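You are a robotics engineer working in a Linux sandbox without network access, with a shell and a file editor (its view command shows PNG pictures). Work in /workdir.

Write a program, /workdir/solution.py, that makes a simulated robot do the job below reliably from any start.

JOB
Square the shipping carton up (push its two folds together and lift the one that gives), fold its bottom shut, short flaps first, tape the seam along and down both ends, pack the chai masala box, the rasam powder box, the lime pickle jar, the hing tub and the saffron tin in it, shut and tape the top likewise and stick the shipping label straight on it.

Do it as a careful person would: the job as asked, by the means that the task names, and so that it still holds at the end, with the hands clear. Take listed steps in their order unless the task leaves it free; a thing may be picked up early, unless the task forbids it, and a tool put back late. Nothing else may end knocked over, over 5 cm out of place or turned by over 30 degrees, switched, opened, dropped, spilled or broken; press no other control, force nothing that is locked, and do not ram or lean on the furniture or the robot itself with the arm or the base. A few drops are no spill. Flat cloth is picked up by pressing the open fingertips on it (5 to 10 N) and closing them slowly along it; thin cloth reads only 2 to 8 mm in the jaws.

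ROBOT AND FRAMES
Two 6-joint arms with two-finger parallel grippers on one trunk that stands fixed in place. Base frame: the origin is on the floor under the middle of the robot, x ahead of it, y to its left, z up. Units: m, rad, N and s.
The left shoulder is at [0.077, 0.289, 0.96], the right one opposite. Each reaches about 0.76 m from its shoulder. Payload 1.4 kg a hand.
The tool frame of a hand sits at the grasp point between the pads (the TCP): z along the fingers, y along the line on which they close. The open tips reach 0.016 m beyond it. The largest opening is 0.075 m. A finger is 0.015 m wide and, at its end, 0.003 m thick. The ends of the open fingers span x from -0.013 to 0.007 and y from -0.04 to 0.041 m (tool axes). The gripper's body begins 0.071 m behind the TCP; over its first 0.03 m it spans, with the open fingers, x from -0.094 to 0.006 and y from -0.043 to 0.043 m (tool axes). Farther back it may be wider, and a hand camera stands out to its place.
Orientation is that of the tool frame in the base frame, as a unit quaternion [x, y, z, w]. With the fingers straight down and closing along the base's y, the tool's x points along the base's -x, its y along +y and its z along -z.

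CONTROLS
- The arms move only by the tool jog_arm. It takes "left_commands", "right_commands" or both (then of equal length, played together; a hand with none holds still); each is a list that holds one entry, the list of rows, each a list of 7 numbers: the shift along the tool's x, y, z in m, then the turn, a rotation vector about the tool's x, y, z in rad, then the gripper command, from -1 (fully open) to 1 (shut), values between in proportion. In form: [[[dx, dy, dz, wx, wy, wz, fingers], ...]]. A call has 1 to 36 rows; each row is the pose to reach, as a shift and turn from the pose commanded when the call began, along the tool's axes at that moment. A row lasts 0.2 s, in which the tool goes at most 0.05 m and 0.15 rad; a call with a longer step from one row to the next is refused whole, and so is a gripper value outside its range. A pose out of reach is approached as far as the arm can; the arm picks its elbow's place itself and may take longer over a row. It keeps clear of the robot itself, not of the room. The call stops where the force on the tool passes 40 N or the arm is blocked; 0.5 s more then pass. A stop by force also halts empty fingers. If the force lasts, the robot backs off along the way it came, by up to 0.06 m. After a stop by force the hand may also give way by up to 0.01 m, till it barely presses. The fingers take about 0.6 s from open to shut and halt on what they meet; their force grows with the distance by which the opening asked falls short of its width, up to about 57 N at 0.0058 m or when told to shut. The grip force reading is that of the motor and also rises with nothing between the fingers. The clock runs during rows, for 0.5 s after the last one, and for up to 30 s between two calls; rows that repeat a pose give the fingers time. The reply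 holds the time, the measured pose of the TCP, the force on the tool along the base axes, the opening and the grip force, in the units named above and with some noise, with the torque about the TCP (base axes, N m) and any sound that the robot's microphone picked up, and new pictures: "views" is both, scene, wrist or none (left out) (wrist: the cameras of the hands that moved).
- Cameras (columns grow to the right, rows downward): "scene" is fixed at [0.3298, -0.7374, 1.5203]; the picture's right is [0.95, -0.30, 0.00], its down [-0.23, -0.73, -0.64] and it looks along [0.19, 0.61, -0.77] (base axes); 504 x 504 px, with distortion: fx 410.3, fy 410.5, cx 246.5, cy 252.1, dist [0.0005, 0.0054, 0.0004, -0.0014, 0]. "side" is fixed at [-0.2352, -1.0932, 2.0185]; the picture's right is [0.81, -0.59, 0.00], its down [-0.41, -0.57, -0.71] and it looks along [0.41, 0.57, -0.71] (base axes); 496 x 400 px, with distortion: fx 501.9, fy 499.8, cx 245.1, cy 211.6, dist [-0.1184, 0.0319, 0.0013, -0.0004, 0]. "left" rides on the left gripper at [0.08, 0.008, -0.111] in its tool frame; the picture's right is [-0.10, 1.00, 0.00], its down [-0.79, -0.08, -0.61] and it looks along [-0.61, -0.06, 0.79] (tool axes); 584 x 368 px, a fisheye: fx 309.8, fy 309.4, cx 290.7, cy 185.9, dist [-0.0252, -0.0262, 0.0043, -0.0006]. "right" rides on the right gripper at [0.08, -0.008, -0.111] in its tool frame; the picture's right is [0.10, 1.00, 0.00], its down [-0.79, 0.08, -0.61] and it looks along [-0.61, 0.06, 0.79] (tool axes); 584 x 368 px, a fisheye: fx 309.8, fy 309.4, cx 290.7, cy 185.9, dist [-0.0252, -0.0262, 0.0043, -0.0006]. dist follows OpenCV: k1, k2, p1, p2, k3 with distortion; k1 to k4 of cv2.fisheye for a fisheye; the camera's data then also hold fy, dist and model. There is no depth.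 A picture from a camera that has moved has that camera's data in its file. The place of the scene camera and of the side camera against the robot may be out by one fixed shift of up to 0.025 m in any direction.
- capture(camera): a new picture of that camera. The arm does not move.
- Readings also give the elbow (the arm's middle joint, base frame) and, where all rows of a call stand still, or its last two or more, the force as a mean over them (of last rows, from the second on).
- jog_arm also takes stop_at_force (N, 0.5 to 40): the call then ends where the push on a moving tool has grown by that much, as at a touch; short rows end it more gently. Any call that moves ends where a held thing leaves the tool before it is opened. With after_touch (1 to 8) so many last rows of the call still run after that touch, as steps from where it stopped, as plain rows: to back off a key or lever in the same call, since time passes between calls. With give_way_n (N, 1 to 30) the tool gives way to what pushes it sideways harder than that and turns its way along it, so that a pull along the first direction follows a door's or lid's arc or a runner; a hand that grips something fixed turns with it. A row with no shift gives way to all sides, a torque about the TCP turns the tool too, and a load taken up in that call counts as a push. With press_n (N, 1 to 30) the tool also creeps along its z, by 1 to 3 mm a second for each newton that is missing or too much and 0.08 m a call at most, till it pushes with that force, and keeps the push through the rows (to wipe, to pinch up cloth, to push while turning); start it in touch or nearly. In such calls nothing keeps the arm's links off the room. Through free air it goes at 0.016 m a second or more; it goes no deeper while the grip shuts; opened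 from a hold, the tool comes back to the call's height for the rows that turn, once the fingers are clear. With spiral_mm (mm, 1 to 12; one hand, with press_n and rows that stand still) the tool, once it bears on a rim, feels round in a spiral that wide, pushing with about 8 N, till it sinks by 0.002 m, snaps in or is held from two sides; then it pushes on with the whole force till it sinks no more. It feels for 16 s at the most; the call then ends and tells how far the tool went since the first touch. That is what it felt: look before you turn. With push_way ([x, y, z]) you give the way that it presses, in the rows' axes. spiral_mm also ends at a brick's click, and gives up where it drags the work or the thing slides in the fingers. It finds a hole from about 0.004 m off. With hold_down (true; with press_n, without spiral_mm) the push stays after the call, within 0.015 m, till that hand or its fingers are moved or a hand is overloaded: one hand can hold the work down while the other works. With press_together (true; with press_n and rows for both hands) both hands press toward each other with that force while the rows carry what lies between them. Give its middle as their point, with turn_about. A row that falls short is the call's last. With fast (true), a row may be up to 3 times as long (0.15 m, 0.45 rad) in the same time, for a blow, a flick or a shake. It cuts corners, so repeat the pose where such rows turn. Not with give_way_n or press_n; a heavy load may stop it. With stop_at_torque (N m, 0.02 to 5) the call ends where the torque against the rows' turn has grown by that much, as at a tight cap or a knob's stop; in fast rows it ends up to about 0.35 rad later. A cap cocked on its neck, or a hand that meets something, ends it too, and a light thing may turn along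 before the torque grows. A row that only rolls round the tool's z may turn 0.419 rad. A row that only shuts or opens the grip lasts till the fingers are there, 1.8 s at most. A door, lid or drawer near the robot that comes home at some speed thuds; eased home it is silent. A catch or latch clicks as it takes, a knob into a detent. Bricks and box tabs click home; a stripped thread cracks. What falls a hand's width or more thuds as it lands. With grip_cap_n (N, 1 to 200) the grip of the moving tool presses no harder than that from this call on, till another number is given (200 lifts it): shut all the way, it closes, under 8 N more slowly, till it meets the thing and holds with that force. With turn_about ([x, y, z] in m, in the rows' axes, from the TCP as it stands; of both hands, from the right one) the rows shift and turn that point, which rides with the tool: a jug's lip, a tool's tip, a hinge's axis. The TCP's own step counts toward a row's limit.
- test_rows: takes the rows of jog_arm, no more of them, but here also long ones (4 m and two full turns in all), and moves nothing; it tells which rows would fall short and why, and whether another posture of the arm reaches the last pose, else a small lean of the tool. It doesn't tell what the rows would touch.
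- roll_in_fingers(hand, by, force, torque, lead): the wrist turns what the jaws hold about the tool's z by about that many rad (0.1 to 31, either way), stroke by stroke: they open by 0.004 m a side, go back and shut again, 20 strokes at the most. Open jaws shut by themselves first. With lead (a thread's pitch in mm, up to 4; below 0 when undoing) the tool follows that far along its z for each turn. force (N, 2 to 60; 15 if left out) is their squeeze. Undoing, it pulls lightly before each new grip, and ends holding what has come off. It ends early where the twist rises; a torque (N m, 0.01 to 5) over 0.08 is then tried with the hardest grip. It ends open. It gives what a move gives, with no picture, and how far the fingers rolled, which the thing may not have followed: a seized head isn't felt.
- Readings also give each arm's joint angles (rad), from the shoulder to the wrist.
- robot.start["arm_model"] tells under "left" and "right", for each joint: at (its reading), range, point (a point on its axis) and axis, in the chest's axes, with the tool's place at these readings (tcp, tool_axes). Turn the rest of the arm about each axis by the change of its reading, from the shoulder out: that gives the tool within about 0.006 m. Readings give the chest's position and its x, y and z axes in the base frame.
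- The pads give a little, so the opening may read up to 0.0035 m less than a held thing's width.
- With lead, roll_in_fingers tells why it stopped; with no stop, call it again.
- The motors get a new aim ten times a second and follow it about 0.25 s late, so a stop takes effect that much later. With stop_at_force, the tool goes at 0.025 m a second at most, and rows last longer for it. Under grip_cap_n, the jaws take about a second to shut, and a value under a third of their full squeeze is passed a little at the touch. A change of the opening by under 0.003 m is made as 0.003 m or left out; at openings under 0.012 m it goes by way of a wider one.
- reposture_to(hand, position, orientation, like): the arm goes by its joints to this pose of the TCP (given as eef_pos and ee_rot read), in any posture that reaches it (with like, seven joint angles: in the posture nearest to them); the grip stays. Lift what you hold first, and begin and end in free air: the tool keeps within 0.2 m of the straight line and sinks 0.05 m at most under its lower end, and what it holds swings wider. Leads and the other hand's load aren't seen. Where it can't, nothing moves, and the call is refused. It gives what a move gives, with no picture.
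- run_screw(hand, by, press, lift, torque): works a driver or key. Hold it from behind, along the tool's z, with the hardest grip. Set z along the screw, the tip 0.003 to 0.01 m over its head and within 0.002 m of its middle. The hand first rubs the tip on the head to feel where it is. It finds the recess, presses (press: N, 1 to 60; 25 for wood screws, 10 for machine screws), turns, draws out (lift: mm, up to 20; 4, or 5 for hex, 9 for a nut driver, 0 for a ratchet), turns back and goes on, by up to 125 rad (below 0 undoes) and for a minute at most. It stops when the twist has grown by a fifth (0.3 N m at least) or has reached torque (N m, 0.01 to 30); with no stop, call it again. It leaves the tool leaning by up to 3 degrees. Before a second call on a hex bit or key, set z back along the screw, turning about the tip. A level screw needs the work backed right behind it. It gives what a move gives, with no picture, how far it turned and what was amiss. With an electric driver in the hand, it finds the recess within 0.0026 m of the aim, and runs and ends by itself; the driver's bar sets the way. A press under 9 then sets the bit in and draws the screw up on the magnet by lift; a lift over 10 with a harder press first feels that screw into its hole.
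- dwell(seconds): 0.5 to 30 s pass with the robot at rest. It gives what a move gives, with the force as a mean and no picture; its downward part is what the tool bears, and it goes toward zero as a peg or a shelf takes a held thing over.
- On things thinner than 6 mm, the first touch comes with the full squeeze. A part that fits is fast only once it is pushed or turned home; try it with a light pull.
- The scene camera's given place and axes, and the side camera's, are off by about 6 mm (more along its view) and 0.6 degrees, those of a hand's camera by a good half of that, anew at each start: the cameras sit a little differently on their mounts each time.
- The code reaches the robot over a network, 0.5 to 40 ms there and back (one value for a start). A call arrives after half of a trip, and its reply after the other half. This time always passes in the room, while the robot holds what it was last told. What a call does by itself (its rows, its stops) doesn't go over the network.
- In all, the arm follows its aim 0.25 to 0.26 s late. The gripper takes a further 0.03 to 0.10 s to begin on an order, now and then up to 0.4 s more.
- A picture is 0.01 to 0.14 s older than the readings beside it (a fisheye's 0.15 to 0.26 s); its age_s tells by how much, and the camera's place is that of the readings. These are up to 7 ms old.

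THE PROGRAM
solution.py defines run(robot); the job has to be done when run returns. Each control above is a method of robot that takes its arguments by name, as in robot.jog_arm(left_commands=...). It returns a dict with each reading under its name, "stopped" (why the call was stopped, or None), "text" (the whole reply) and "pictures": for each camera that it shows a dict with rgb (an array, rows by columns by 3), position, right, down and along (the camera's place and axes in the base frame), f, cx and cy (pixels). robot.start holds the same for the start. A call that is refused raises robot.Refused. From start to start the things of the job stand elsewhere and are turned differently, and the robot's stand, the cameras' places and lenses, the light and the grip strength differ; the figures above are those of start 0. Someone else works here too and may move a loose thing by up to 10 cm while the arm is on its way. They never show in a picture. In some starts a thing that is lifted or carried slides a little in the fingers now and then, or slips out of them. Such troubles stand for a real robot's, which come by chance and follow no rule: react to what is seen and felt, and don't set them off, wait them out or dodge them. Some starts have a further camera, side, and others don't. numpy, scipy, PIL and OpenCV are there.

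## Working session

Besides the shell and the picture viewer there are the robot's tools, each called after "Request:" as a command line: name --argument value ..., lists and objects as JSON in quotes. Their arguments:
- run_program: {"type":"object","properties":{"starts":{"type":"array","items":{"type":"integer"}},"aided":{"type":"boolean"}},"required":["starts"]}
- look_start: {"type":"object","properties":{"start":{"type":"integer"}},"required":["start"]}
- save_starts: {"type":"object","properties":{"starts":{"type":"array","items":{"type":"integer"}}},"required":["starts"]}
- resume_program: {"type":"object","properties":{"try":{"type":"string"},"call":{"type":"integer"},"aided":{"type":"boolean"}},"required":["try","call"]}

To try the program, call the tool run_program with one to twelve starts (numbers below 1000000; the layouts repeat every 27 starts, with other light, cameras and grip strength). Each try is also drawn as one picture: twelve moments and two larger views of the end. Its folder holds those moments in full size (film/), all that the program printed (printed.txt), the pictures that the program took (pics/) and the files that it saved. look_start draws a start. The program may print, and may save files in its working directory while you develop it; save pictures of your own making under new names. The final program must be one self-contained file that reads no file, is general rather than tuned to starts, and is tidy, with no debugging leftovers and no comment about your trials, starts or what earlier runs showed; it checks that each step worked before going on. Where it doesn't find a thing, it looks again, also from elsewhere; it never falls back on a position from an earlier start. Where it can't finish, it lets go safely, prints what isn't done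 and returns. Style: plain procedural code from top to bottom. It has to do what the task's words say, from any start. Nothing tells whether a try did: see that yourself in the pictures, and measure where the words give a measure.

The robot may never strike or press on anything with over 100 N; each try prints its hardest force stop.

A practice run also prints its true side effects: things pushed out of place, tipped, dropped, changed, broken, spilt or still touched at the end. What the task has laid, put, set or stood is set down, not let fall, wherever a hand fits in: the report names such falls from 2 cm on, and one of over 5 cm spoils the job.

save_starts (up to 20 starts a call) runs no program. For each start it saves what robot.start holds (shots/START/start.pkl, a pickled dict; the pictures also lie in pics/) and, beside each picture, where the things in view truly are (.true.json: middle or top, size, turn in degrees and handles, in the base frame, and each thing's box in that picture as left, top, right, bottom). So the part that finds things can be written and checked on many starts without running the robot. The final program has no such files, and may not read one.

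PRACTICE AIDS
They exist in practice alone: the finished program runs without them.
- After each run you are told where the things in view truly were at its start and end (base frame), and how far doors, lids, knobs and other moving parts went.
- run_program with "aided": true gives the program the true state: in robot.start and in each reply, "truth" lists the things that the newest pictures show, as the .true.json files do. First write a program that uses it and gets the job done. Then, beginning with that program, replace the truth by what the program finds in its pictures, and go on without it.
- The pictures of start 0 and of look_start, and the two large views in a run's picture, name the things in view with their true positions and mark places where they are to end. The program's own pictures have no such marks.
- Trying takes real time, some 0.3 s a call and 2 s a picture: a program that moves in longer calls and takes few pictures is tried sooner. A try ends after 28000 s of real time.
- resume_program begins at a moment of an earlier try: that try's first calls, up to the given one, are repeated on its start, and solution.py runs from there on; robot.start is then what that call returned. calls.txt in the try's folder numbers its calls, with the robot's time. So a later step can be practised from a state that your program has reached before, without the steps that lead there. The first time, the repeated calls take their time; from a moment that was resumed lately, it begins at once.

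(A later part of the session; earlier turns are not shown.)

```bash
cd /workdir; diff -r bak/src_122 src | head -400
```

```text
diff -r bak/src_122/erect.py src/erect.py
54c54
<         near = [name for name in GOODS if in_the_way(G.at[name], GOODS[name][2], 0.008)]
---
>         near = [name for name in GOODS if in_the_way(G.at[name], G.goods[name][2], 0.008)]
diff -r bak/src_122/handling.py src/handling.py
11a12,13
> # Tilts at which one of the goods that has fallen over is taken, to be tipped upright by a quarter turn.
> RIGHTING = (-38, -32, -26, -44)
21a24,25
>     def up(tilt):
>         return np.clip(0.026 + 0.074 * math.sin(deg(tilt)) - 0.09 * math.cos(deg(tilt)), high - 0.012, high + 0.002)
22a27,28
>     if fallen(name):
>         return V(up(tilt + 90) - high / 2 if tilt in RIGHTING else 0, 0, G.goods[name][2] / 2 + 0.005)
25,26c31
<     up = np.clip(0.026 + 0.074 * math.sin(deg(tilt)) - 0.09 * math.cos(deg(tilt)), high - 0.012, high + 0.002)
<     return V(np.interp(tilt, (54, 70), (0, -0.006)), 0, up)
---
>     return V(np.interp(tilt, (54, 70), (0, -0.006)), 0, up(tilt))
37,38c42,43
<     a, b, _, is_round, _ = GOODS[name]
<     ways = [(math.degrees(x[2]) + 90 * k, (b, a)[k % 2]) for k in range(0, 4, 2 if narrow else 1)]
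---
>     a, b, _, is_round, _ = G.goods[name]
>     ways = [(math.degrees(x[2]) + 90 * k, (b, a)[k % 2]) for k in range(0, 4, 2 if narrow or a > 0.06 else 1)]
51c56
<     a, b, high, _, _ = GOODS[name]
---
>     a, b, high, _, _ = G.goods[name]
55a61,68
> def packed(name):
>     """Whether one of the goods is in the open carton."""
>     if not G.box.flaps or G.box.legs:
>         return False
>     v, u, _ = np.abs((placed(G.at[name], 0 * Z) - G.box.c) @ rot(Z, G.box.psi))
>     return v < WIDE / 2 and u < LONG / 2
> 
> 
57,58c70,73
<     """Takes one of the goods by the grasp that choose(place) gives; returns that grasp, or None where it gives none."""
<     confirmed = False
---
>     """Takes one of the goods by the grasp that choose(place) gives.
> 
>     Returns that grasp; None where it gives none, or where the thing turns out to stand or lie otherwise."""
>     confirmed, attitude = False, G.goods[name]
62c77
<         if grasp is None:
---
>         if grasp is None or G.goods[name] != attitude:
69c84
<             ahead, twist = rot(Z, deg(turn)) @ X, 0.0 if GOODS[name][3] else (seen[2] - x[2]) * 0.6
---
>             ahead, twist = rot(Z, deg(turn)) @ X, 0.0 if attitude[3] else (seen[2] - x[2]) * 0.6
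137,139c152,160
< def bring(name, choose, ways):
<     """Takes one of the goods and puts it down by ways(), anew if it slips; returns whether there was a grasp for that."""
<     for _ in range(4):
---
> def bring(name, plan):
>     """Takes one of the goods and puts it down by a plan: (choice of grasp, ways for put). Returns whether there was a grasp.
> 
>     One that slips is taken anew, unless it fell into the carton; one that has fallen over is stood up first."""
>     for _ in range(8):
>         if packed(name):
>             return True
>         attitude = G.goods[name]
>         choose, ways = now = righting(name) if fallen(name) else plan
141c162,164
<             return False
---
>             if G.goods[name] == attitude:
>                 return False
>             continue
143c166,168
<             if put(*ways()):
---
>             if not put(*ways()):
>                 find(name)
>             elif now is plan:
149c174
<         find(name)
---
>             find(name)
167,168c192,198
< def park(name, tilts=()):
<     """Sets one of the goods aside, where it can later be taken with one of some tilts. Returns whether there was a way."""
---
> def free_spots(name):
>     """Free places for one of the goods, each with the headings that the left hand might have there."""
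>     return [(place, heading('left', place) + turn) for place in free_places(name)[:25] for turn in (0, -30, 30, -60, 60, -90, 90)]
> 
> 
> def parking(name, tilts=()):
>     """A plan for setting one of the goods aside, where it can later be taken with one of some tilts."""
171,177c201,206
<             for place in free_places(name)[:25]:
<                 for turn in heading('left', place) + V(0, -30, 30, -60, 60, -90, 90):
<                     G.aside = (V(*place, x[2] + deg(turn - grasp[1])), turn)
<                     poses = [good_pose(name, G.aside[0], turn, grasp[2], back) for back in (0, 0.055)]
<                     ease = merit('left', poses, (), ('table', name), grasp[3] + 0.02)
<                     if ease > 0.01 and (not tilts or grasps(name, G.aside[0], tilts, True)):
<                         return grasp
---
>             for place, turn in free_spots(name):
>                 G.aside = (V(*place, x[2] + deg(turn - grasp[1])), turn)
>                 poses = [good_pose(name, G.aside[0], turn, grasp[2], back) for back in (0, 0.055)]
>                 ease = merit('left', poses, (), ('table', name), grasp[3] + 0.02)
>                 if ease > 0.01 and (not tilts or grasps(name, G.aside[0], tilts, True)):
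>                     return grasp
179c208,230
<     return bring(name, choose, lambda: way_down(*G.aside))
---
>     return choose, lambda: way_down(*G.aside)
> 
> 
> def park(name, tilts=()):
>     return bring(name, parking(name, tilts))
> 
> 
> def righting(name):
>     """A plan for tipping upright one of the goods that has fallen over, or for first turning it so that this can be done."""
>     def choose(x):
>         return max(grasps(name, x, RIGHTING, True), default=None)
> 
>     def ways():
>         _, _, tilt, width = G.carried
>         twist = deg(90) * (width > GOODS[name][1])
>         G.goods[name], G.carried = GOODS[name], (name, twist, tilt + 90, width)
> 
>         def ease(there):
>             poses = [good_pose(name, *there, tilt + 90, back) for back in (0, 0.055)]
>             return min(0.008, merit('left', poses, ('table',), (name,), width + 0.02))
>         return way_down(*max(((V(*place, deg(turn) + twist), turn) for place, turn in free_spots(name)), key=ease))
>     log('   righting', name, choose(G.at[name]))  # dev
>     return (choose, ways) if choose(G.at[name]) else parking(name, RIGHTING)
diff -r bak/src_122/harness.py src/harness.py
47c47
<         s.say('     err',name,((x[:2]-p[:2])*1e3).round(),'' if name in GOODS and GOODS[name][3] else round(wrap(math.degrees(x[2])-y-(90 if name=='label' else 0),360 if name in('gun','label') else 180)),'tilt',t['tilt'])
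---
>         s.say('     err',name,((x[:2]-p[:2])*1e3).round(),'' if name in GOODS and G.goods[name][3] else round(wrap(math.degrees(x[2])-y-(90 if name=='label' else 0),360 if name in('gun','label') else 180)),'tilt',t['tilt'])
85c85
<         d=pickle.load(open(glob.glob(f'/workdir/runs/{src}/ck_{ck or first}.pkl')[0],'rb')); spy.__dict__.update(d.pop('_spy')); G.refusals=0; G.__dict__.update(d); G.robot=spy
---
>         d=pickle.load(open(glob.glob(f'/workdir/runs/{src}/ck_{ck or first}.pkl')[0],'rb')); spy.__dict__.update(d.pop('_spy')); G.refusals=0; G.goods=dict(GOODS); G.__dict__.update(d); G.robot=spy
diff -r bak/src_122/motion.py src/motion.py
41c41
<     brightness. For each thing: at, its place; blocks, the room that it takes up."""
---
>     brightness. For each thing: at, its place; blocks, the room that it takes up; goods, its size as it stands or lies."""
45c45
<     G.fixed, G.cast, G.level, G.blocks, G.at = ({} for _ in range(5))
---
>     G.fixed, G.cast, G.level, G.blocks, G.at, G.goods = ({} for _ in range(6))
diff -r bak/src_122/pack.py src/pack.py
48,49c48,49
<     """Puts one of the goods at a place in the carton; returns whether it could be taken for that."""
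<     slots = {tilt: roomiest(name, tilt, v, u) for tilt, u in tilts.items()}
---
>     """Puts one of the goods at a place in the carton, or where that is taken at another. Returns whether there was a grasp."""
>     slots = {}
52c52,57
<         grasp = min(grasps(name, x, tilts, True), key=lambda g: slots[g[2]][0] + math.exp(-1 - g[0] / 0.005), default=None)
---
>         if not slots:
>             slots.update({tilt: roomiest(name, tilt, v, u) for tilt, u in tilts.items()})
>             if min(crowding for crowding, _ in slots.values()) > 6:
>                 for tilt, u in {**NEAR_END, **MIDDLE, **FAR_END}.items():
>                     slots[tilt] = min((roomiest(name, tilt, across, u) for across in (-0.04, 0, 0.04)), key=lambda e: e[0])
>         grasp = min(grasps(name, x, list(slots), True), key=lambda g: slots[g[2]][0] + math.exp(-1 - g[0] / 0.005), default=None)
59c64
<     return bring(name, choose, ways)
---
>     return bring(name, (choose, ways))
diff -r bak/src_122/scene.py src/scene.py
16c16
<         a, b, high, is_round, _ = GOODS[name]
---
>         a, b, high, is_round, _ = G.goods[name]
diff -r bak/src_122/things.py src/things.py
133a134,143
> def attitudes(name):
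>     """Entries like those of GOODS for one of the goods as it stands, and as it may lie on its side."""
>     a, b, high, _, hues = GOODS[name]
>     return [GOODS[name]] + [(high, across, up, False, hues) for across, up in sorted({(a, b), (b, a)})]
> 
> 
> def fallen(name):
>     return G.goods[name] != GOODS[name]
> 
> 
135c145
<     a, b, high, is_round, hues = GOODS[name]
---
>     a, b, high, is_round, hues = G.goods[name]
136a147,148
>     if fallen(name) and GOODS[name][3]:
>         body = drum(b / 2, 0, b / 2, -a / 2, a / 2)[:, ::-1]
142c154
<     steps = (0.008, 0.008, 0.0 if GOODS[name][3] else 0.16 * len(turns), 0.003)
---
>     steps = (0.008, 0.008, 0.0 if G.goods[name][3] else 0.16 * len(turns), 0.003)
150,151c162,163
<     """Place (x, y, turn) of one of the goods, or None."""
<     _, _, high, is_round, hues = GOODS[name]
---
>     """Place (x, y, turn) of one of the goods, or None. One that was seen before may have fallen over since."""
>     _, _, high, _, hues = GOODS[name]
160c172,180
<     return fit_good(cams, name, x, [0] if is_round else [0, 1.05, 2.1])
---
>     fits = []
>     for attitude in attitudes(name) if name in G.at else [GOODS[name]]:
>         G.goods[name] = attitude
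>         seen = fit_good(cams, name, x, [0] if attitude[3] else [0, 1.05, 2.1])
>         if seen is not None:
>             fits.append((support(cams, good_shape(name)(seen)) * (0.85 if fallen(name) else 1), attitude, seen))
>     log('   attitudes', [(round(e[0]), e[1][2]) for e in fits]) if name in G.at else 0  # dev
>     _, G.goods[name], x = max(fits, key=lambda e: e[0], default=(0, GOODS[name], None))
>     return x
```

```bash
cd /workdir; cat src/handling.py src/pack.py
```

```text
from scene import *

# ---- Handling the goods and the tape gun ----

# The gun's roller, and balls that cover the gun.
ROLLER = V(0.1415, -0.0505, 0)
GUN_BALLS = np.array([(x, -0.019, 0, 0.017) for x in (-0.14, -0.11, -0.08, -0.05, -0.02)]
                     + [(0.039 + 0.028 * math.cos(a), 0.008 + 0.028 * math.sin(a), z, 0.026)
                        for a in np.arange(6) * math.pi / 3 for z in (-0.006, 0.006)]
                     + [(0.1415, -0.0505, z, 0.012) for z in (-0.018, 0, 0.018)]
                     + [(0.105, -0.03, z, 0.018) for z in (-0.012, 0.012)])
# Tilts at which one of the goods that has fallen over is taken, to be tipped upright by a quarter turn.
RIGHTING = (-38, -32, -26, -44)


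def grip_for(width):
    return max(-1.0, 1 - width / 0.0375)


def grip_point(name, tilt):
    """Where one of the goods is held, from its foot: ahead of the hand, aside and up.

    It is held by its very top where the hand's camera has to clear the carton's flaps, or the hand's body the table."""
    def up(tilt):
        return np.clip(0.026 + 0.074 * math.sin(deg(tilt)) - 0.09 * math.cos(deg(tilt)), high - 0.012, high + 0.002)
    _, _, high, is_round, _ = GOODS[name]
    if fallen(name):
        return V(up(tilt + 90) - high / 2 if tilt in RIGHTING else 0, 0, G.goods[name][2] / 2 + 0.005)
    if tilt <= 30 and not is_round:
        return Z * (high - 0.003)
    return V(np.interp(tilt, (54, 70), (0, -0.006)), 0, up(tilt))


def good_pose(name, x, turn, tilt, back=0.0):
    """The left hand's pose for holding one of the goods, or backed off from there."""
    R = lean(turn, tilt)
    return V(*x[:2], TABLE) + rot(Z, deg(turn)) @ grip_point(name, tilt) + unit(Z - R[:, 2] / 2) * back, R


def grasps(name, x, tilts, narrow=False):
    """Ways to take one of the goods at x, the easiest first: (merit, heading, tilt, width)."""
    a, b, _, is_round, _ = G.goods[name]
    ways = [(math.degrees(x[2]) + 90 * k, (b, a)[k % 2]) for k in range(0, 4, 2 if narrow or a > 0.06 else 1)]
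    rated = []
    for turn, width in [(turn, a) for turn in range(-150, 91, 15)] if is_round else ways:
        askew = abs((turn - heading('left', x) + 180) % 360 - 180)
        for i, tilt in enumerate(tilts):
            poses = [good_pose(name, x, turn, tilt, back) for back in (0, 0.028, 0.055)]
            ease = merit('left', poses, ('table',), (name,), min(0.075, width + 0.022))
            rated.append((ease - 0.008 * (width > b) - 1e-4 * i - 2e-5 * askew, turn, tilt, width))
    return sorted((e for e in rated if e[0] > 0), reverse=True)


def good_balls(name, x, turn, tilt):
    """Balls, in the tool's frame, that cover one of the goods once it is taken at x."""
    a, b, high, _, _ = G.goods[name]
    (p, R), r = good_pose(name, x, turn, tilt), min(b, high) / 2
    return np.array([(*((placed(x, V(along, 0, z)) - p) @ R), b / 2) for along in ((b - a) / 2, (a - b) / 2) for z in (r, high - r)])


def packed(name):
    """Whether one of the goods is in the open carton."""
    if not G.box.flaps or G.box.legs:
        return False
    v, u, _ = np.abs((placed(G.at[name], 0 * Z) - G.box.c) @ rot(Z, G.box.psi))
    return v < WIDE / 2 and u < LONG / 2


def pick(name, choose):
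    """Takes one of the goods by the grasp that choose(place) gives.

    Returns that grasp; None where it gives none, or where the thing turns out to stand or lie otherwise."""
    confirmed, attitude = False, G.goods[name]
    for _ in range(6):
        x = G.at[name]
        grasp = choose(x)
        if grasp is None or G.goods[name] != attitude:
            return None
        _, turn, tilt, width = grasp
        travel({'left': good_pose(name, x, turn, tilt, 0.055)}, grip=grip_for(width + 0.024))
        settle('left')
        seen = fit_good([snap(n) for n in ('left', *G.watchers)], name, x, [x[2]])
        if seen is not None and np.linalg.norm((seen - x) * (1, 1, 0.05)) < 0.018:
            ahead, twist = rot(Z, deg(turn)) @ X, 0.0 if attitude[3] else (seen[2] - x[2]) * 0.6
            x, turn = V(*(seen - 0.4 * ahead * ((seen - x) @ ahead))[:2], x[2] + twist), turn + math.degrees(twist)
            note(name, x)
            G.spy.thing(name)  # dev
        elif not confirmed:
            confirmed = np.linalg.norm((find(name) - x)[:2]) < 0.008
            continue
        confirmed = False
        go({'left': [good_pose(name, x, turn, tilt, back) for back in (0.045, 0)]}, step=0.012)
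        settle('left')
        if lag('left')[2] < 0.008:
            fingers('left', 1.0, grip_cap_n=25)
            go({'left': [(aim('left')[0] + Z * 0.02, aim('left')[1])]}, step=0.012)
            log('   gripped', name, G.r['left_width'], width)  # dev
            if abs(G.r['left_width'] - width + 0.001) < 0.005:
                del G.blocks[name]
                G.held['left'], G.load['left'] = good_balls(name, x, turn, tilt), (0.1, np.zeros(3))
                G.carried = (name, x[2] - deg(turn), tilt, width)
                return G.carried
            go({'left': [good_pose(name, x, turn, tilt)]}, step=0.012)
        fingers('left', grip_for(width + 0.024), grip_cap_n=200)
        go({'left': [good_pose(name, x, turn, tilt, 0.06)]}, step=0.02)
        find(name)
    raise Trouble(f'the {name} could not be picked up')


def lower(p, R):
    """Lowers what the left hand holds until it stands; returns how far short of that something stops it."""
    for up in (0.04, 0.012, -0.003):
        if up < 0 and lag('left')[2] < 0.008:
            settle('left')
        go({'left': [(p + Z * up, R)] * (1 + (up < 0))}, step=0.012 if up > 0 else 0.006)
        if lag('left')[2] > (0.02 if up > 0 else 0.013):
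            return up + lag('left')[2]
    return 0.0


def put(way, out):
    """Carries what the left hand holds along a way that ends where it is to stand, lets go and leaves by another.

    Where something stops it short of that, it is lifted and lowered again a little to one side."""
    name, twist, tilt, width = G.carried
    p, R = way[-1]
    back, short = unit(R[:, 0] * (1, 1, 0)), 0.0
    travel({'left': way[0]})
    settle('left')
    go({'left': way[:-1]}, step=0.015)
    for shift in (0 * Z, 0.008 * back, 0.008 * (back + R[:, 1]), 0.008 * (back - R[:, 1]), -0.008 * back, 0 * Z):
        if short:
            G.bias['left'] = np.zeros(6)
            go({'left': [(p + shift + Z * (short + 0.02), R)] * 2}, step=0.015)
        short = lower(p + shift, R)
        log('   put', name, G.r['left_width'], (lag('left') * 1000).round(), round(short * 1000))  # dev
        if not short:
            break
    if short > 0.02:
        go({'left': way[-2::-1]}, step=0.02)
        raise Trouble(f'the {name} does not go down to its place')
    kept, foot = G.r['left_width'] > width - 0.008, pose('left')[0] - R @ lean(0, tilt).T @ grip_point(name, tilt)
    unload('left')
    G.carried = None
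    fingers('left', grip_for(width + 0.012), grip_cap_n=200)
    go({'left': [(p + shift + Z * 0.025, R)] + out}, step=0.02)
    note(name, V(*foot[:2], math.atan2(-R[0, 1], R[1, 1]) + twist))
    G.spy.thing(name)  # dev
    return kept


def bring(name, plan):
    """Takes one of the goods and puts it down by a plan: (choice of grasp, ways for put). Returns whether there was a grasp.

    One that slips is taken anew, unless it fell into the carton; one that has fallen over is stood up first."""
    for _ in range(8):
        if packed(name):
            return True
        attitude = G.goods[name]
        choose, ways = now = righting(name) if fallen(name) else plan
        if not pick(name, choose):
            if G.goods[name] == attitude:
                return False
            continue
        try:
            if not put(*ways()):
                find(name)
            elif now is plan:
                return True
        except Slipped:
            G.carried = None
            p, R = aim('left')
            go({'left': [(p + Z * 0.03, R, 0.0)]}, grip_cap_n=200)
            find(name)
    raise Trouble(f'the {name} keeps slipping')


def in_the_way(place, high, margin):
    """Whether a thing at some place would be near the room that the work on the carton needs."""
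    thing = block((*place[:2], TABLE + high / 2), 0, (0.05, 0.05, high))
    return gaps(G.needed[:, :3], G.needed[:, 3], [thing]).min(initial=1) < margin


def free_places(name):
    """Places on the left of the table, clear of the work, where one of the goods could stand; the roomiest first."""
    P = ground(G.table[0] + 0.045, 0.64, 0.1, min(G.table[1] - 0.045, 0.36), TABLE + 0.03, 0.02).reshape(-1, 3)
    gap = gaps(P, 0.03, [b for n, b in G.blocks.items() if n not in ('table', name)])
    order = np.argsort(0.05 * np.linalg.norm(P[:, :2] - (0.45, 0.26), axis=1) - np.minimum(gap, 0.06))
    return [P[i, :2] for i in order if gap[i] > 0.015 and not in_the_way(P[i], GOODS[name][2], 0.016)]


def free_spots(name):
    """Free places for one of the goods, each with the headings that the left hand might have there."""
    return [(place, heading('left', place) + turn) for place in free_places(name)[:25] for turn in (0, -30, 30, -60, 60, -90, 90)]


def parking(name, tilts=()):
    """A plan for setting one of the goods aside, where it can later be taken with one of some tilts."""
    def choose(x):
        for grasp in grasps(name, x, (20, 10, 30, 0, 40, 50, 54, 58, 62, 66, 70, 73, 76))[:6]:
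            for place, turn in free_spots(name):
                G.aside = (V(*place, x[2] + deg(turn - grasp[1])), turn)
                poses = [good_pose(name, G.aside[0], turn, grasp[2], back) for back in (0, 0.055)]
                ease = merit('left', poses, (), ('table', name), grasp[3] + 0.02)
                if ease > 0.01 and (not tilts or grasps(name, G.aside[0], tilts, True)):
                    return grasp
        return None
    return choose, lambda: way_down(*G.aside)


def park(name, tilts=()):
    return bring(name, parking(name, tilts))


def righting(name):
    """A plan for tipping upright one of the goods that has fallen over, or for first turning it so that this can be done."""
    def choose(x):
        return max(grasps(name, x, RIGHTING, True), default=None)

    def ways():
        _, _, tilt, width = G.carried
        twist = deg(90) * (width > GOODS[name][1])
        G.goods[name], G.carried = GOODS[name], (name, twist, tilt + 90, width)

        def ease(there):
            poses = [good_pose(name, *there, tilt + 90, back) for back in (0, 0.055)]
            return min(0.008, merit('left', poses, ('table',), (name,), width + 0.02))
        return way_down(*max(((V(*place, deg(turn) + twist), turn) for place, turn in free_spots(name)), key=ease))
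    log('   righting', name, choose(G.at[name]))  # dev
    return (choose, ways) if choose(G.at[name]) else parking(name, RIGHTING)


def way_down(x, turn):
    """The left hand's ways for standing what it holds on the table, and for leaving it."""
    name, _, tilt, _ = G.carried
    p, R = good_pose(name, x, turn, tilt)
    return [(p + Z * 0.04, R), (p, R)], [good_pose(name, x, turn, tilt, 0.06)]


def set_aside():
    """Stands what the left hand still carries on the table."""
    if G.carried:
        place = free_places(G.carried[0])[0]
        put(*way_down(V(*place, 0), heading('left', place)))


def gun_grasp(tilt, flipped, side=0, turn=0):
    """The right hand's pose on the handle in the gun's frame; flipped, its camera is toward the nose.

    Taken from one side or askew, the gun may turn square to the jaws as they shut."""
    R = rot(X, deg(side)) @ rot(Z, deg(turn)) @ rot(Y, -deg(tilt)) @ DOWN @ rot(Z, math.pi * flipped)
    return V(-0.052, -0.019, -0.003 + abs(side) / 15000), R


def squared(grasp):
    """A grasp on the gun once the handle has turned square to the jaws."""
    p, R = grasp
    return p, frame(R[:, 2] * (1, 0, 1), Y * np.sign(R[1, 1]))


WORK_GRASP = gun_grasp(30, True)
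PLAIN_GRASPS = [gun_grasp(tilt, flipped) for flipped in (False, True) for tilt in (15, 25, 5, 35, 45)]


def odd_grasps():
    """Grasps for a gun that lies awkwardly: all that keep the hand clear of its head."""
    hand = hand_balls(0.05)
    ways = itertools.product((-45, -30, -15, 0, 15, 30, 45, 60), (False, True), range(-105, 106, 15), (0, -25, 25))
    return [(p, R) for p, R in (gun_grasp(*way) for way in ways) if gaps(p + hand[:, :3] @ R.T, hand[:, 3], [HEAD]).min() > 0.003]


def on_gun(x, grasp, back=0.0):
    """The right hand's pose for a grasp on the gun at x, or backed off from there."""
    (p, R), (at, A) = grasp, gun_frame(x)
    out = unit(np.cross(X, R[:, 1]))
    return at + A @ (p - out * np.sign(out @ R[:, 2]) * back), A @ R


def gun_ease(x, grasp):
    """The merit of a grasp on the gun at x; the fingertips may brush what it rests on."""
    poses = [on_gun(x, grasp, back) for back in (0, 0.07)]
    under = [name for name in G.blocks if name.startswith(('table', 'leaflet', 'flap'))]
    (p, R), hand = poses[0], hand_balls(0.05)
    sunk = -gaps(p + hand[:, :3] @ R.T, hand[:, 3], [G.blocks[name] for name in under]).min()
    return min(merit('right', poses, under, ('gun', 'handle', 'carton'), 0.05), 2 * (0.012 - sunk))


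def carry_gun(grasp):
    """Records how the gun sits in the right hand; its roller becomes the hand's working point."""
    p, R = G.grasp = grasp
    G.load['right'], G.point['right'] = (0.36, R.T @ (V(0.02, -0.005, 0) - p)), R.T @ (ROLLER - p)
    G.held['right'] = np.column_stack([(GUN_BALLS[:, :3] - p) @ R, GUN_BALLS[:, 3]])


def grip_gun(x, grasp):
    """Takes the gun's handle and lifts it; returns whether that worked, else the hand backs off."""
    go({'right': [on_gun(x, grasp, back) for back in (0.05, 0)]}, step=0.015)
    settle('right')
    if lag('right')[2] < 0.008:
        fingers('right', 1.0)
        log('   gripped gun', G.r['right_width'], G.r['right_grasp_force'])  # dev
        if 0.0175 < G.r['right_width'] < (0.0255 if abs(grasp[1][1, 1]) > 0.999 else 0.042):
            del G.blocks['gun'], G.blocks['handle']
            carry_gun(grasp)
            p, R = aim('right')
            go({'right': [(p + Z * (0.03 + 0.04 * abs(R[2, 1])), R)] * 2}, step=0.01)
            log('   lifted gun', G.r['right_width'])  # dev
            carry_gun(squared(grasp) if G.r['right_width'] < 0.0255 else grasp)
            return True
        fingers('right', -0.4)
    go({'right': [on_gun(x, grasp, 0.07)]})
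    return False


def take_gun(choose):
    """Takes the gun by the grasp that choose(place) gives; returns where it lay, or None where there is no grasp."""
    for _ in range(6):
        x = G.at['gun'] if 'gun' in G.at else find('gun')
        grasp = choose(x)
        if grasp is None:
            return None
        del G.at['gun']
        travel({'right': on_gun(x, grasp, 0.07)}, grip=-0.4)
        settle('right')
        seen = fit_gun([snap(n) for n in ('right', *G.watchers)], [x], 0.03)
        if seen is None:
            continue
        G.at['gun'] = seen; G.spy.thing('gun'); del G.at['gun']  # dev
        if span(on_gun(x, grasp), on_gun(seen, grasp), 0.025, 0.25) > 1:
            note('gun', seen)
        elif grip_gun(seen, grasp):
            return seen
    raise Trouble('the tape gun could not be picked up')


def lay_gun(x):
    """Lays the gun down at x."""
    def above(up):
        p, R = on_gun(x, G.grasp)
        return p + Z * up, R
    travel({'right': above(0.03)}, pace=0.08)
    settle('right')
    go({'right': [above(0.004)]}, step=0.01)
    unload('right')
    go({'right': [above(0.0)] * 2})
    fingers('right', -0.4)
    go({'right': [on_gun(x, G.grasp, 0.07)]})
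    note('gun', x[:3])
    G.spy.thing('gun')  # dev


def leave(h):
    """Ends a hand's push, opens it unless it carries something, and draws it back a little."""
    p, R = aim(h)
    go({h: [(p, R, G.grip[h] if G.load[h] else min(G.grip[h], -0.4), 0 * Z), (p, R), (p + Z * 0.04 - R[:, 2] * 0.02, R)]}, step=0.012)
    if not G.load[h]:
        unload(h)


def with_gun(work):
    """Does some work with the gun, and anew when the gun slips out of the hand."""
    for _ in range(4):
        try:
            return work()
        except Slipped:
            leave('right')
    raise Trouble('the tape gun keeps slipping')


def move_gun(goal):
    """Lays the gun elsewhere; returns where it was.

    Where no grasp suits both places, it is laid at a third one first, tipped on an edge if need be."""
    def choose(x):
        grasp = max(PLAIN_GRASPS, key=lambda g: min(gun_ease(x, g), gun_ease(goal, g)))
        if len(x) > 3 or min(gun_ease(x, grasp), gun_ease(goal, grasp)) < 0:
            grasp = max(odd_grasps(), key=lambda g: min(gun_ease(x, g), 0.012) + 0.02 * np.abs(g[1][1:, 1]).max() + 0.002 * (gun_ease(goal, g) > 0))
        log('   gun way', round(gun_ease(x, grasp), 3), grasp[1][:, 2].round(2), grasp[1][:, 1].round(2))  # dev
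        if gun_ease(x, grasp) < -0.004:
            raise Trouble('the tape gun lies out of reach')
        return grasp

    def work():
        starts.append(take_gun(choose))
        places = [goal] + [V(0.45, -0.56, deg(turn), high, 0, deg(roll)) for high, roll in ((0, 0), (0.02, 30), (0.024, -30)) for turn in (30, -10, 70, -50, 110, -90, 150, -130, 180)]
        place = max(places, key=lambda x: min(gun_ease(x, G.grasp), 0.0 if x is goal else -1e-6))
        log('   to', place.round(2), round(gun_ease(place, G.grasp), 3))  # dev
        lay_gun(place)
        return place is goal and abs(G.grasp[1][1, 1]) > 0.999
    starts = []
    for _ in range(4):
        if with_gun(work):
            return starts[0]
    raise Trouble('the tape gun cannot be brought to its place')


def fetch_gun():
    """Takes the gun as it is held for taping."""
    for _ in range(3):
        if take_gun(lambda x: WORK_GRASP if len(x) == 3 and gun_ease(x, WORK_GRASP) > 0 else None) is not None:
            return
        move_gun(G.rack)
    raise Trouble('the tape gun lies out of reach')
from seal import *

# ---- Packing and labelling ----

# Places in the carton, in the order they are filled: across, along it by the hand's tilt, and the goods that go there.
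FAR_END, MIDDLE = {45: -0.089, 41: -0.087, 49: -0.09}, {30: -0.031, 26: -0.028, 34: -0.033, 38: -0.035}
NEAR_END = {8: 0.08, 13: 0.08, 18: 0.078, 24: 0.07, 30: 0.062}
SMALL, BOXES = ('saffron tin', 'hing tub'), ('chai masala box', 'rasam powder box')
SLOTS = [(0.029, FAR_END, SMALL), (-0.031, FAR_END, SMALL), (-0.002, MIDDLE, ('lime pickle jar',)), (0.034, NEAR_END, BOXES), (-0.025, NEAR_END, BOXES)]


def way_in(name, tilt, slot):
    """The left hand's way down into the open carton with one of the goods; slot is (across, along, the hand's turn, its sideways lean)."""
    v, u, turn, side = slot
    A, turn = rot(Z, G.box.psi), turn + math.degrees(G.box.psi) - 90
    B = rot(A @ Y, -deg(side))
    p, R = V(*G.box.c[:2], TABLE + 0.013) + A @ V(v, u, 0) + B @ grip_point(name, tilt), B @ lean(turn, tilt)
    middle = A @ V(0.04 * deg(side) - 0.6 * v, np.clip(u - 0.02 * (abs(u) < 0.05), -0.07, 0.06) - u, 0)

    def steep(p):
        return p, lean(turn, next((t for t in range(tilt, 76, 2) if solve('left', p, lean(turn, t))[1] > 0.2), 76))
    return [steep(p + middle + Z * 0.2), steep(p + middle + Z * 0.11), (p + middle * 0.7 + Z * 0.05, R), (p, R)]


def roomiest(name, tilt, v, u):
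    """The slot near a place in the carton that leaves the hand and what it holds the most room and reach: (crowding, slot)."""
    load, near = good_balls(name, np.zeros(3), 0, tilt), [b for n, b in G.blocks.items() if n not in ('table', name)]

    def crowding(slot):
        spare = []
        for p, R in way_in(name, tilt, slot)[1:]:
            q, margin = solve('left', p, R)
            P, r = balls('left', q, GOODS[name][1] + 0.012)
            P, r = np.vstack([P, p + load[:, :3] @ R.T]), np.r_[r, load[:, 3]]
            spare.append([(margin - 0.1) * 0.08, *(gaps(P, r, [b]).min() for b in near)])
        off = (slot - (v, u, 0, 0)) / (0.006, 0.005, 20, 10)
        return np.exp(-np.min(spare, 0) / 0.005).sum() + 0.1 * off @ off
    slot = V(v, u, 0, 0)
    least = crowding(slot)
    for size in (2, 2, 1, 1):
        for step in np.vstack([np.diag(V(0.002, 0.002, 3, 2) * size * sign) for sign in (1, -1)]):
            while abs(slot[3] + step[3]) <= 8 and (less := crowding(slot + step)) < least:
                slot, least = slot + step, less
    return least, slot


def pack_one(name, v, tilts):
    """Puts one of the goods at a place in the carton, or where that is taken at another. Returns whether there was a grasp."""
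    slots = {}

    def choose(x):
        if not slots:
            slots.update({tilt: roomiest(name, tilt, v, u) for tilt, u in tilts.items()})
            if min(crowding for crowding, _ in slots.values()) > 6:
                for tilt, u in {**NEAR_END, **MIDDLE, **FAR_END}.items():
                    slots[tilt] = min((roomiest(name, tilt, across, u) for across in (-0.04, 0, 0.04)), key=lambda e: e[0])
        grasp = min(grasps(name, x, list(slots), True), key=lambda g: slots[g[2]][0] + math.exp(-1 - g[0] / 0.005), default=None)
        if grasp: log('   slot', name, round(slots[grasp[2]][0], 2), (slots[grasp[2]][1] * (1e3, 1e3, 1, 1)).round(), np.round(grasp, 3))  # dev
        return grasp

    def ways():
        way = way_in(name, G.carried[2], slots[G.carried[2]][1])
        return way, way[-2::-1]
    return bring(name, (choose, ways))


def pack():
    """Packs the goods, the far end of the carton first."""
    left, G.needed = list(GOODS), np.zeros((0, 4))
    for v, tilts, kinds in SLOTS:
        recheck(left)
        names, moved = [name for name in kinds if name in left], []
        while not (done := next((name for name in names if pack_one(name, v, tilts)), None)):
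            others = sorted(set(left) - set(names), key=lambda name: np.linalg.norm((G.at[name] - G.at[names[0]])[:2]))
            moved.append(next((name for name in names + others if name not in moved and park(name, tilts if name in names else ())), None))
            if moved[-1] is None:
                raise Trouble(f'the {names[0]} cannot be reached')
        left.remove(done)
        see_box('right')
    for name in GOODS:
        del G.blocks[name]


def laying_pose(way, u, z, tilt=72, grip=1.0):
    """The left hand's pose with the label's free end over the far long flap; way is (turn against the label, tilt, roll) of its pinch."""
    return tip(spot((G.box.c, G.box.psi), 0.042, u, z), lean(math.degrees(G.box.psi) - 88.8 + way[0] + way[2] / 100, tilt, way[2]), grip)


def take_label():
    """Pinches the label's free end and draws it off the feeder; returns the way it is held."""
    for _ in range(4):
        x = G.at['label']

        def at(way, back, up, grip=1.0):
            return tip(placed(x, V(-0.037 - 0.012 * abs(math.sin(deg(way[0]))) - back, 0, 0.075 + up)), lean(math.degrees(x[2]) + way[0], *way[1:]), grip)

        def ease(way):
            poses = [at(way, 0, 0), at(way, 0.05, 0), at(way, 0.09, 0.09), laying_pose(way, 0.02, 0.085, 76), laying_pose(way, 0.14, 0.04)]
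            clear = min(0.012, merit('left', poses, ('feeder', 'label'), (), 0.036))
            return clear - 1.2e-4 * abs(way[0]) - 4e-4 * abs(way[1] - 78)
        way = max(itertools.product((0, -15, -30, -45), (78, 70, 62), (90, -90)), key=ease)
        travel({'left': at(way, 0.05, 0.004)}, grip=0.0)
        settle('left')
        seen = find_label([snap(n) for n in ('left', *G.watchers)], (x[0] - 0.02, x[0] + 0.02, x[1] - 0.02, x[1] + 0.02))
        if seen is not None and np.linalg.norm((seen - x)[:2]) < 0.02:
            go({'left': [at(way, 0, 0, 0.0)]}, step=0.008)
            settle('left')
            fingers('left', 0.5)
            fingers('left', 1.0)
            log('   pinch label', way, G.r['left_width'], G.r['left_grasp_force'])  # dev
            if pinched('left'):
                go({'left': [at(way, 0.02, 0.012)]}, step=0.005)
                go({'left': [at(way, 0.06, 0.04), at(way, 0.09, 0.09)]}, step=0.01)
                del G.blocks['label']
                return way
            go({'left': [at(way, 0, 0, 0.0), at(way, 0.05, 0.004, 0.0)]}, step=0.012)
        find('label')
    raise Trouble('the label could not be taken')


def check_label():
    """Looks whether the label lies straight on the carton."""
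    box = see_box(*HANDS)

    def shape(x):
        label = cuboid(-0.038, 0.038, -0.057, 0.057, 0, 0) @ rot(Z, box[1] + x[2]).T
        return {'white / card tape': [spot(box, x[0], x[1], 0.003) + label]}
    x, pure, full = match(G.cams, shape, (0.042, 0, 0), (0.01, 0.01, 0.08))
    log('   label seen', (x[:2] * 1000).round(), round(math.degrees(x[2]), 1), pure, full)  # dev
    G.spy.label()  # dev
    if pure < 0.7 or full < 0.35 or abs(x[2]) > deg(12):
        raise Trouble('the label does not lie straight on the carton')


def stick_label():
    """Lays the label lengthwise on the far long flap and dabs it down."""
    see_box(*HANDS)
    find('label')
    way = take_label()
    box = see_box('right')

    def at(*a, **kw):
        return laying_pose(way, *a, **kw)

    def dab(u, z, down=0.0, v=0.042):
        return (*tip(spot(box, v, u, z), rot(Z, box[1]) @ lean(-10, 25, -80)), 1.0, -Z * down)
    G.held['left'] = np.array([(0, 0.05 * np.sign(way[2]), 0.09, 0.04)])
    travel({'left': at(0.05, 0.1, 76)})
    unload('left')
    go({'left': [at(0.02, 0.085, 76)]}, step=0.015)
    settle('left')
    go({'left': [at(0.02, 0.055, 76), at(0.028, 0.04, 76), at(0.035, 0.022, 74), at(0.037, 0.01)]}, step=0.008)
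    travel({'right': dab(-0.04, 0.05)}, grip=1.0)
    settle('right')
    go({'right': [dab(-0.04, 0.002), dab(-0.04, 0.002, 8), dab(-0.04, 0.002, 8)]}, step=0.008)
    go({'left': [at(0.037, 0.012, grip=0.75)] * 3 + [at(0.055, 0.014, grip=0.75), at(0.08, 0.018, grip=0.75)]}, step=0.005)
    go({'left': [at(0.14, 0.04, grip=0.75)]}, step=0.015)
    go({'right': [dab(-0.04, 0.002, 3), dab(-0.04, 0.02)]})
    travel({'left': LOOKOUT['left']}, grip=-1.0)
    for u in (-0.015, 0.015, 0.042):
        go({'right': [dab(u, 0.02), dab(u, 0.002), dab(u, 0.002, 7), dab(u, 0.002, 7), dab(u, 0.002, 2), dab(u, 0.02)]}, step=0.012)
    go({'right': [dab(0.042, 0.06)]})
    check_label()
```

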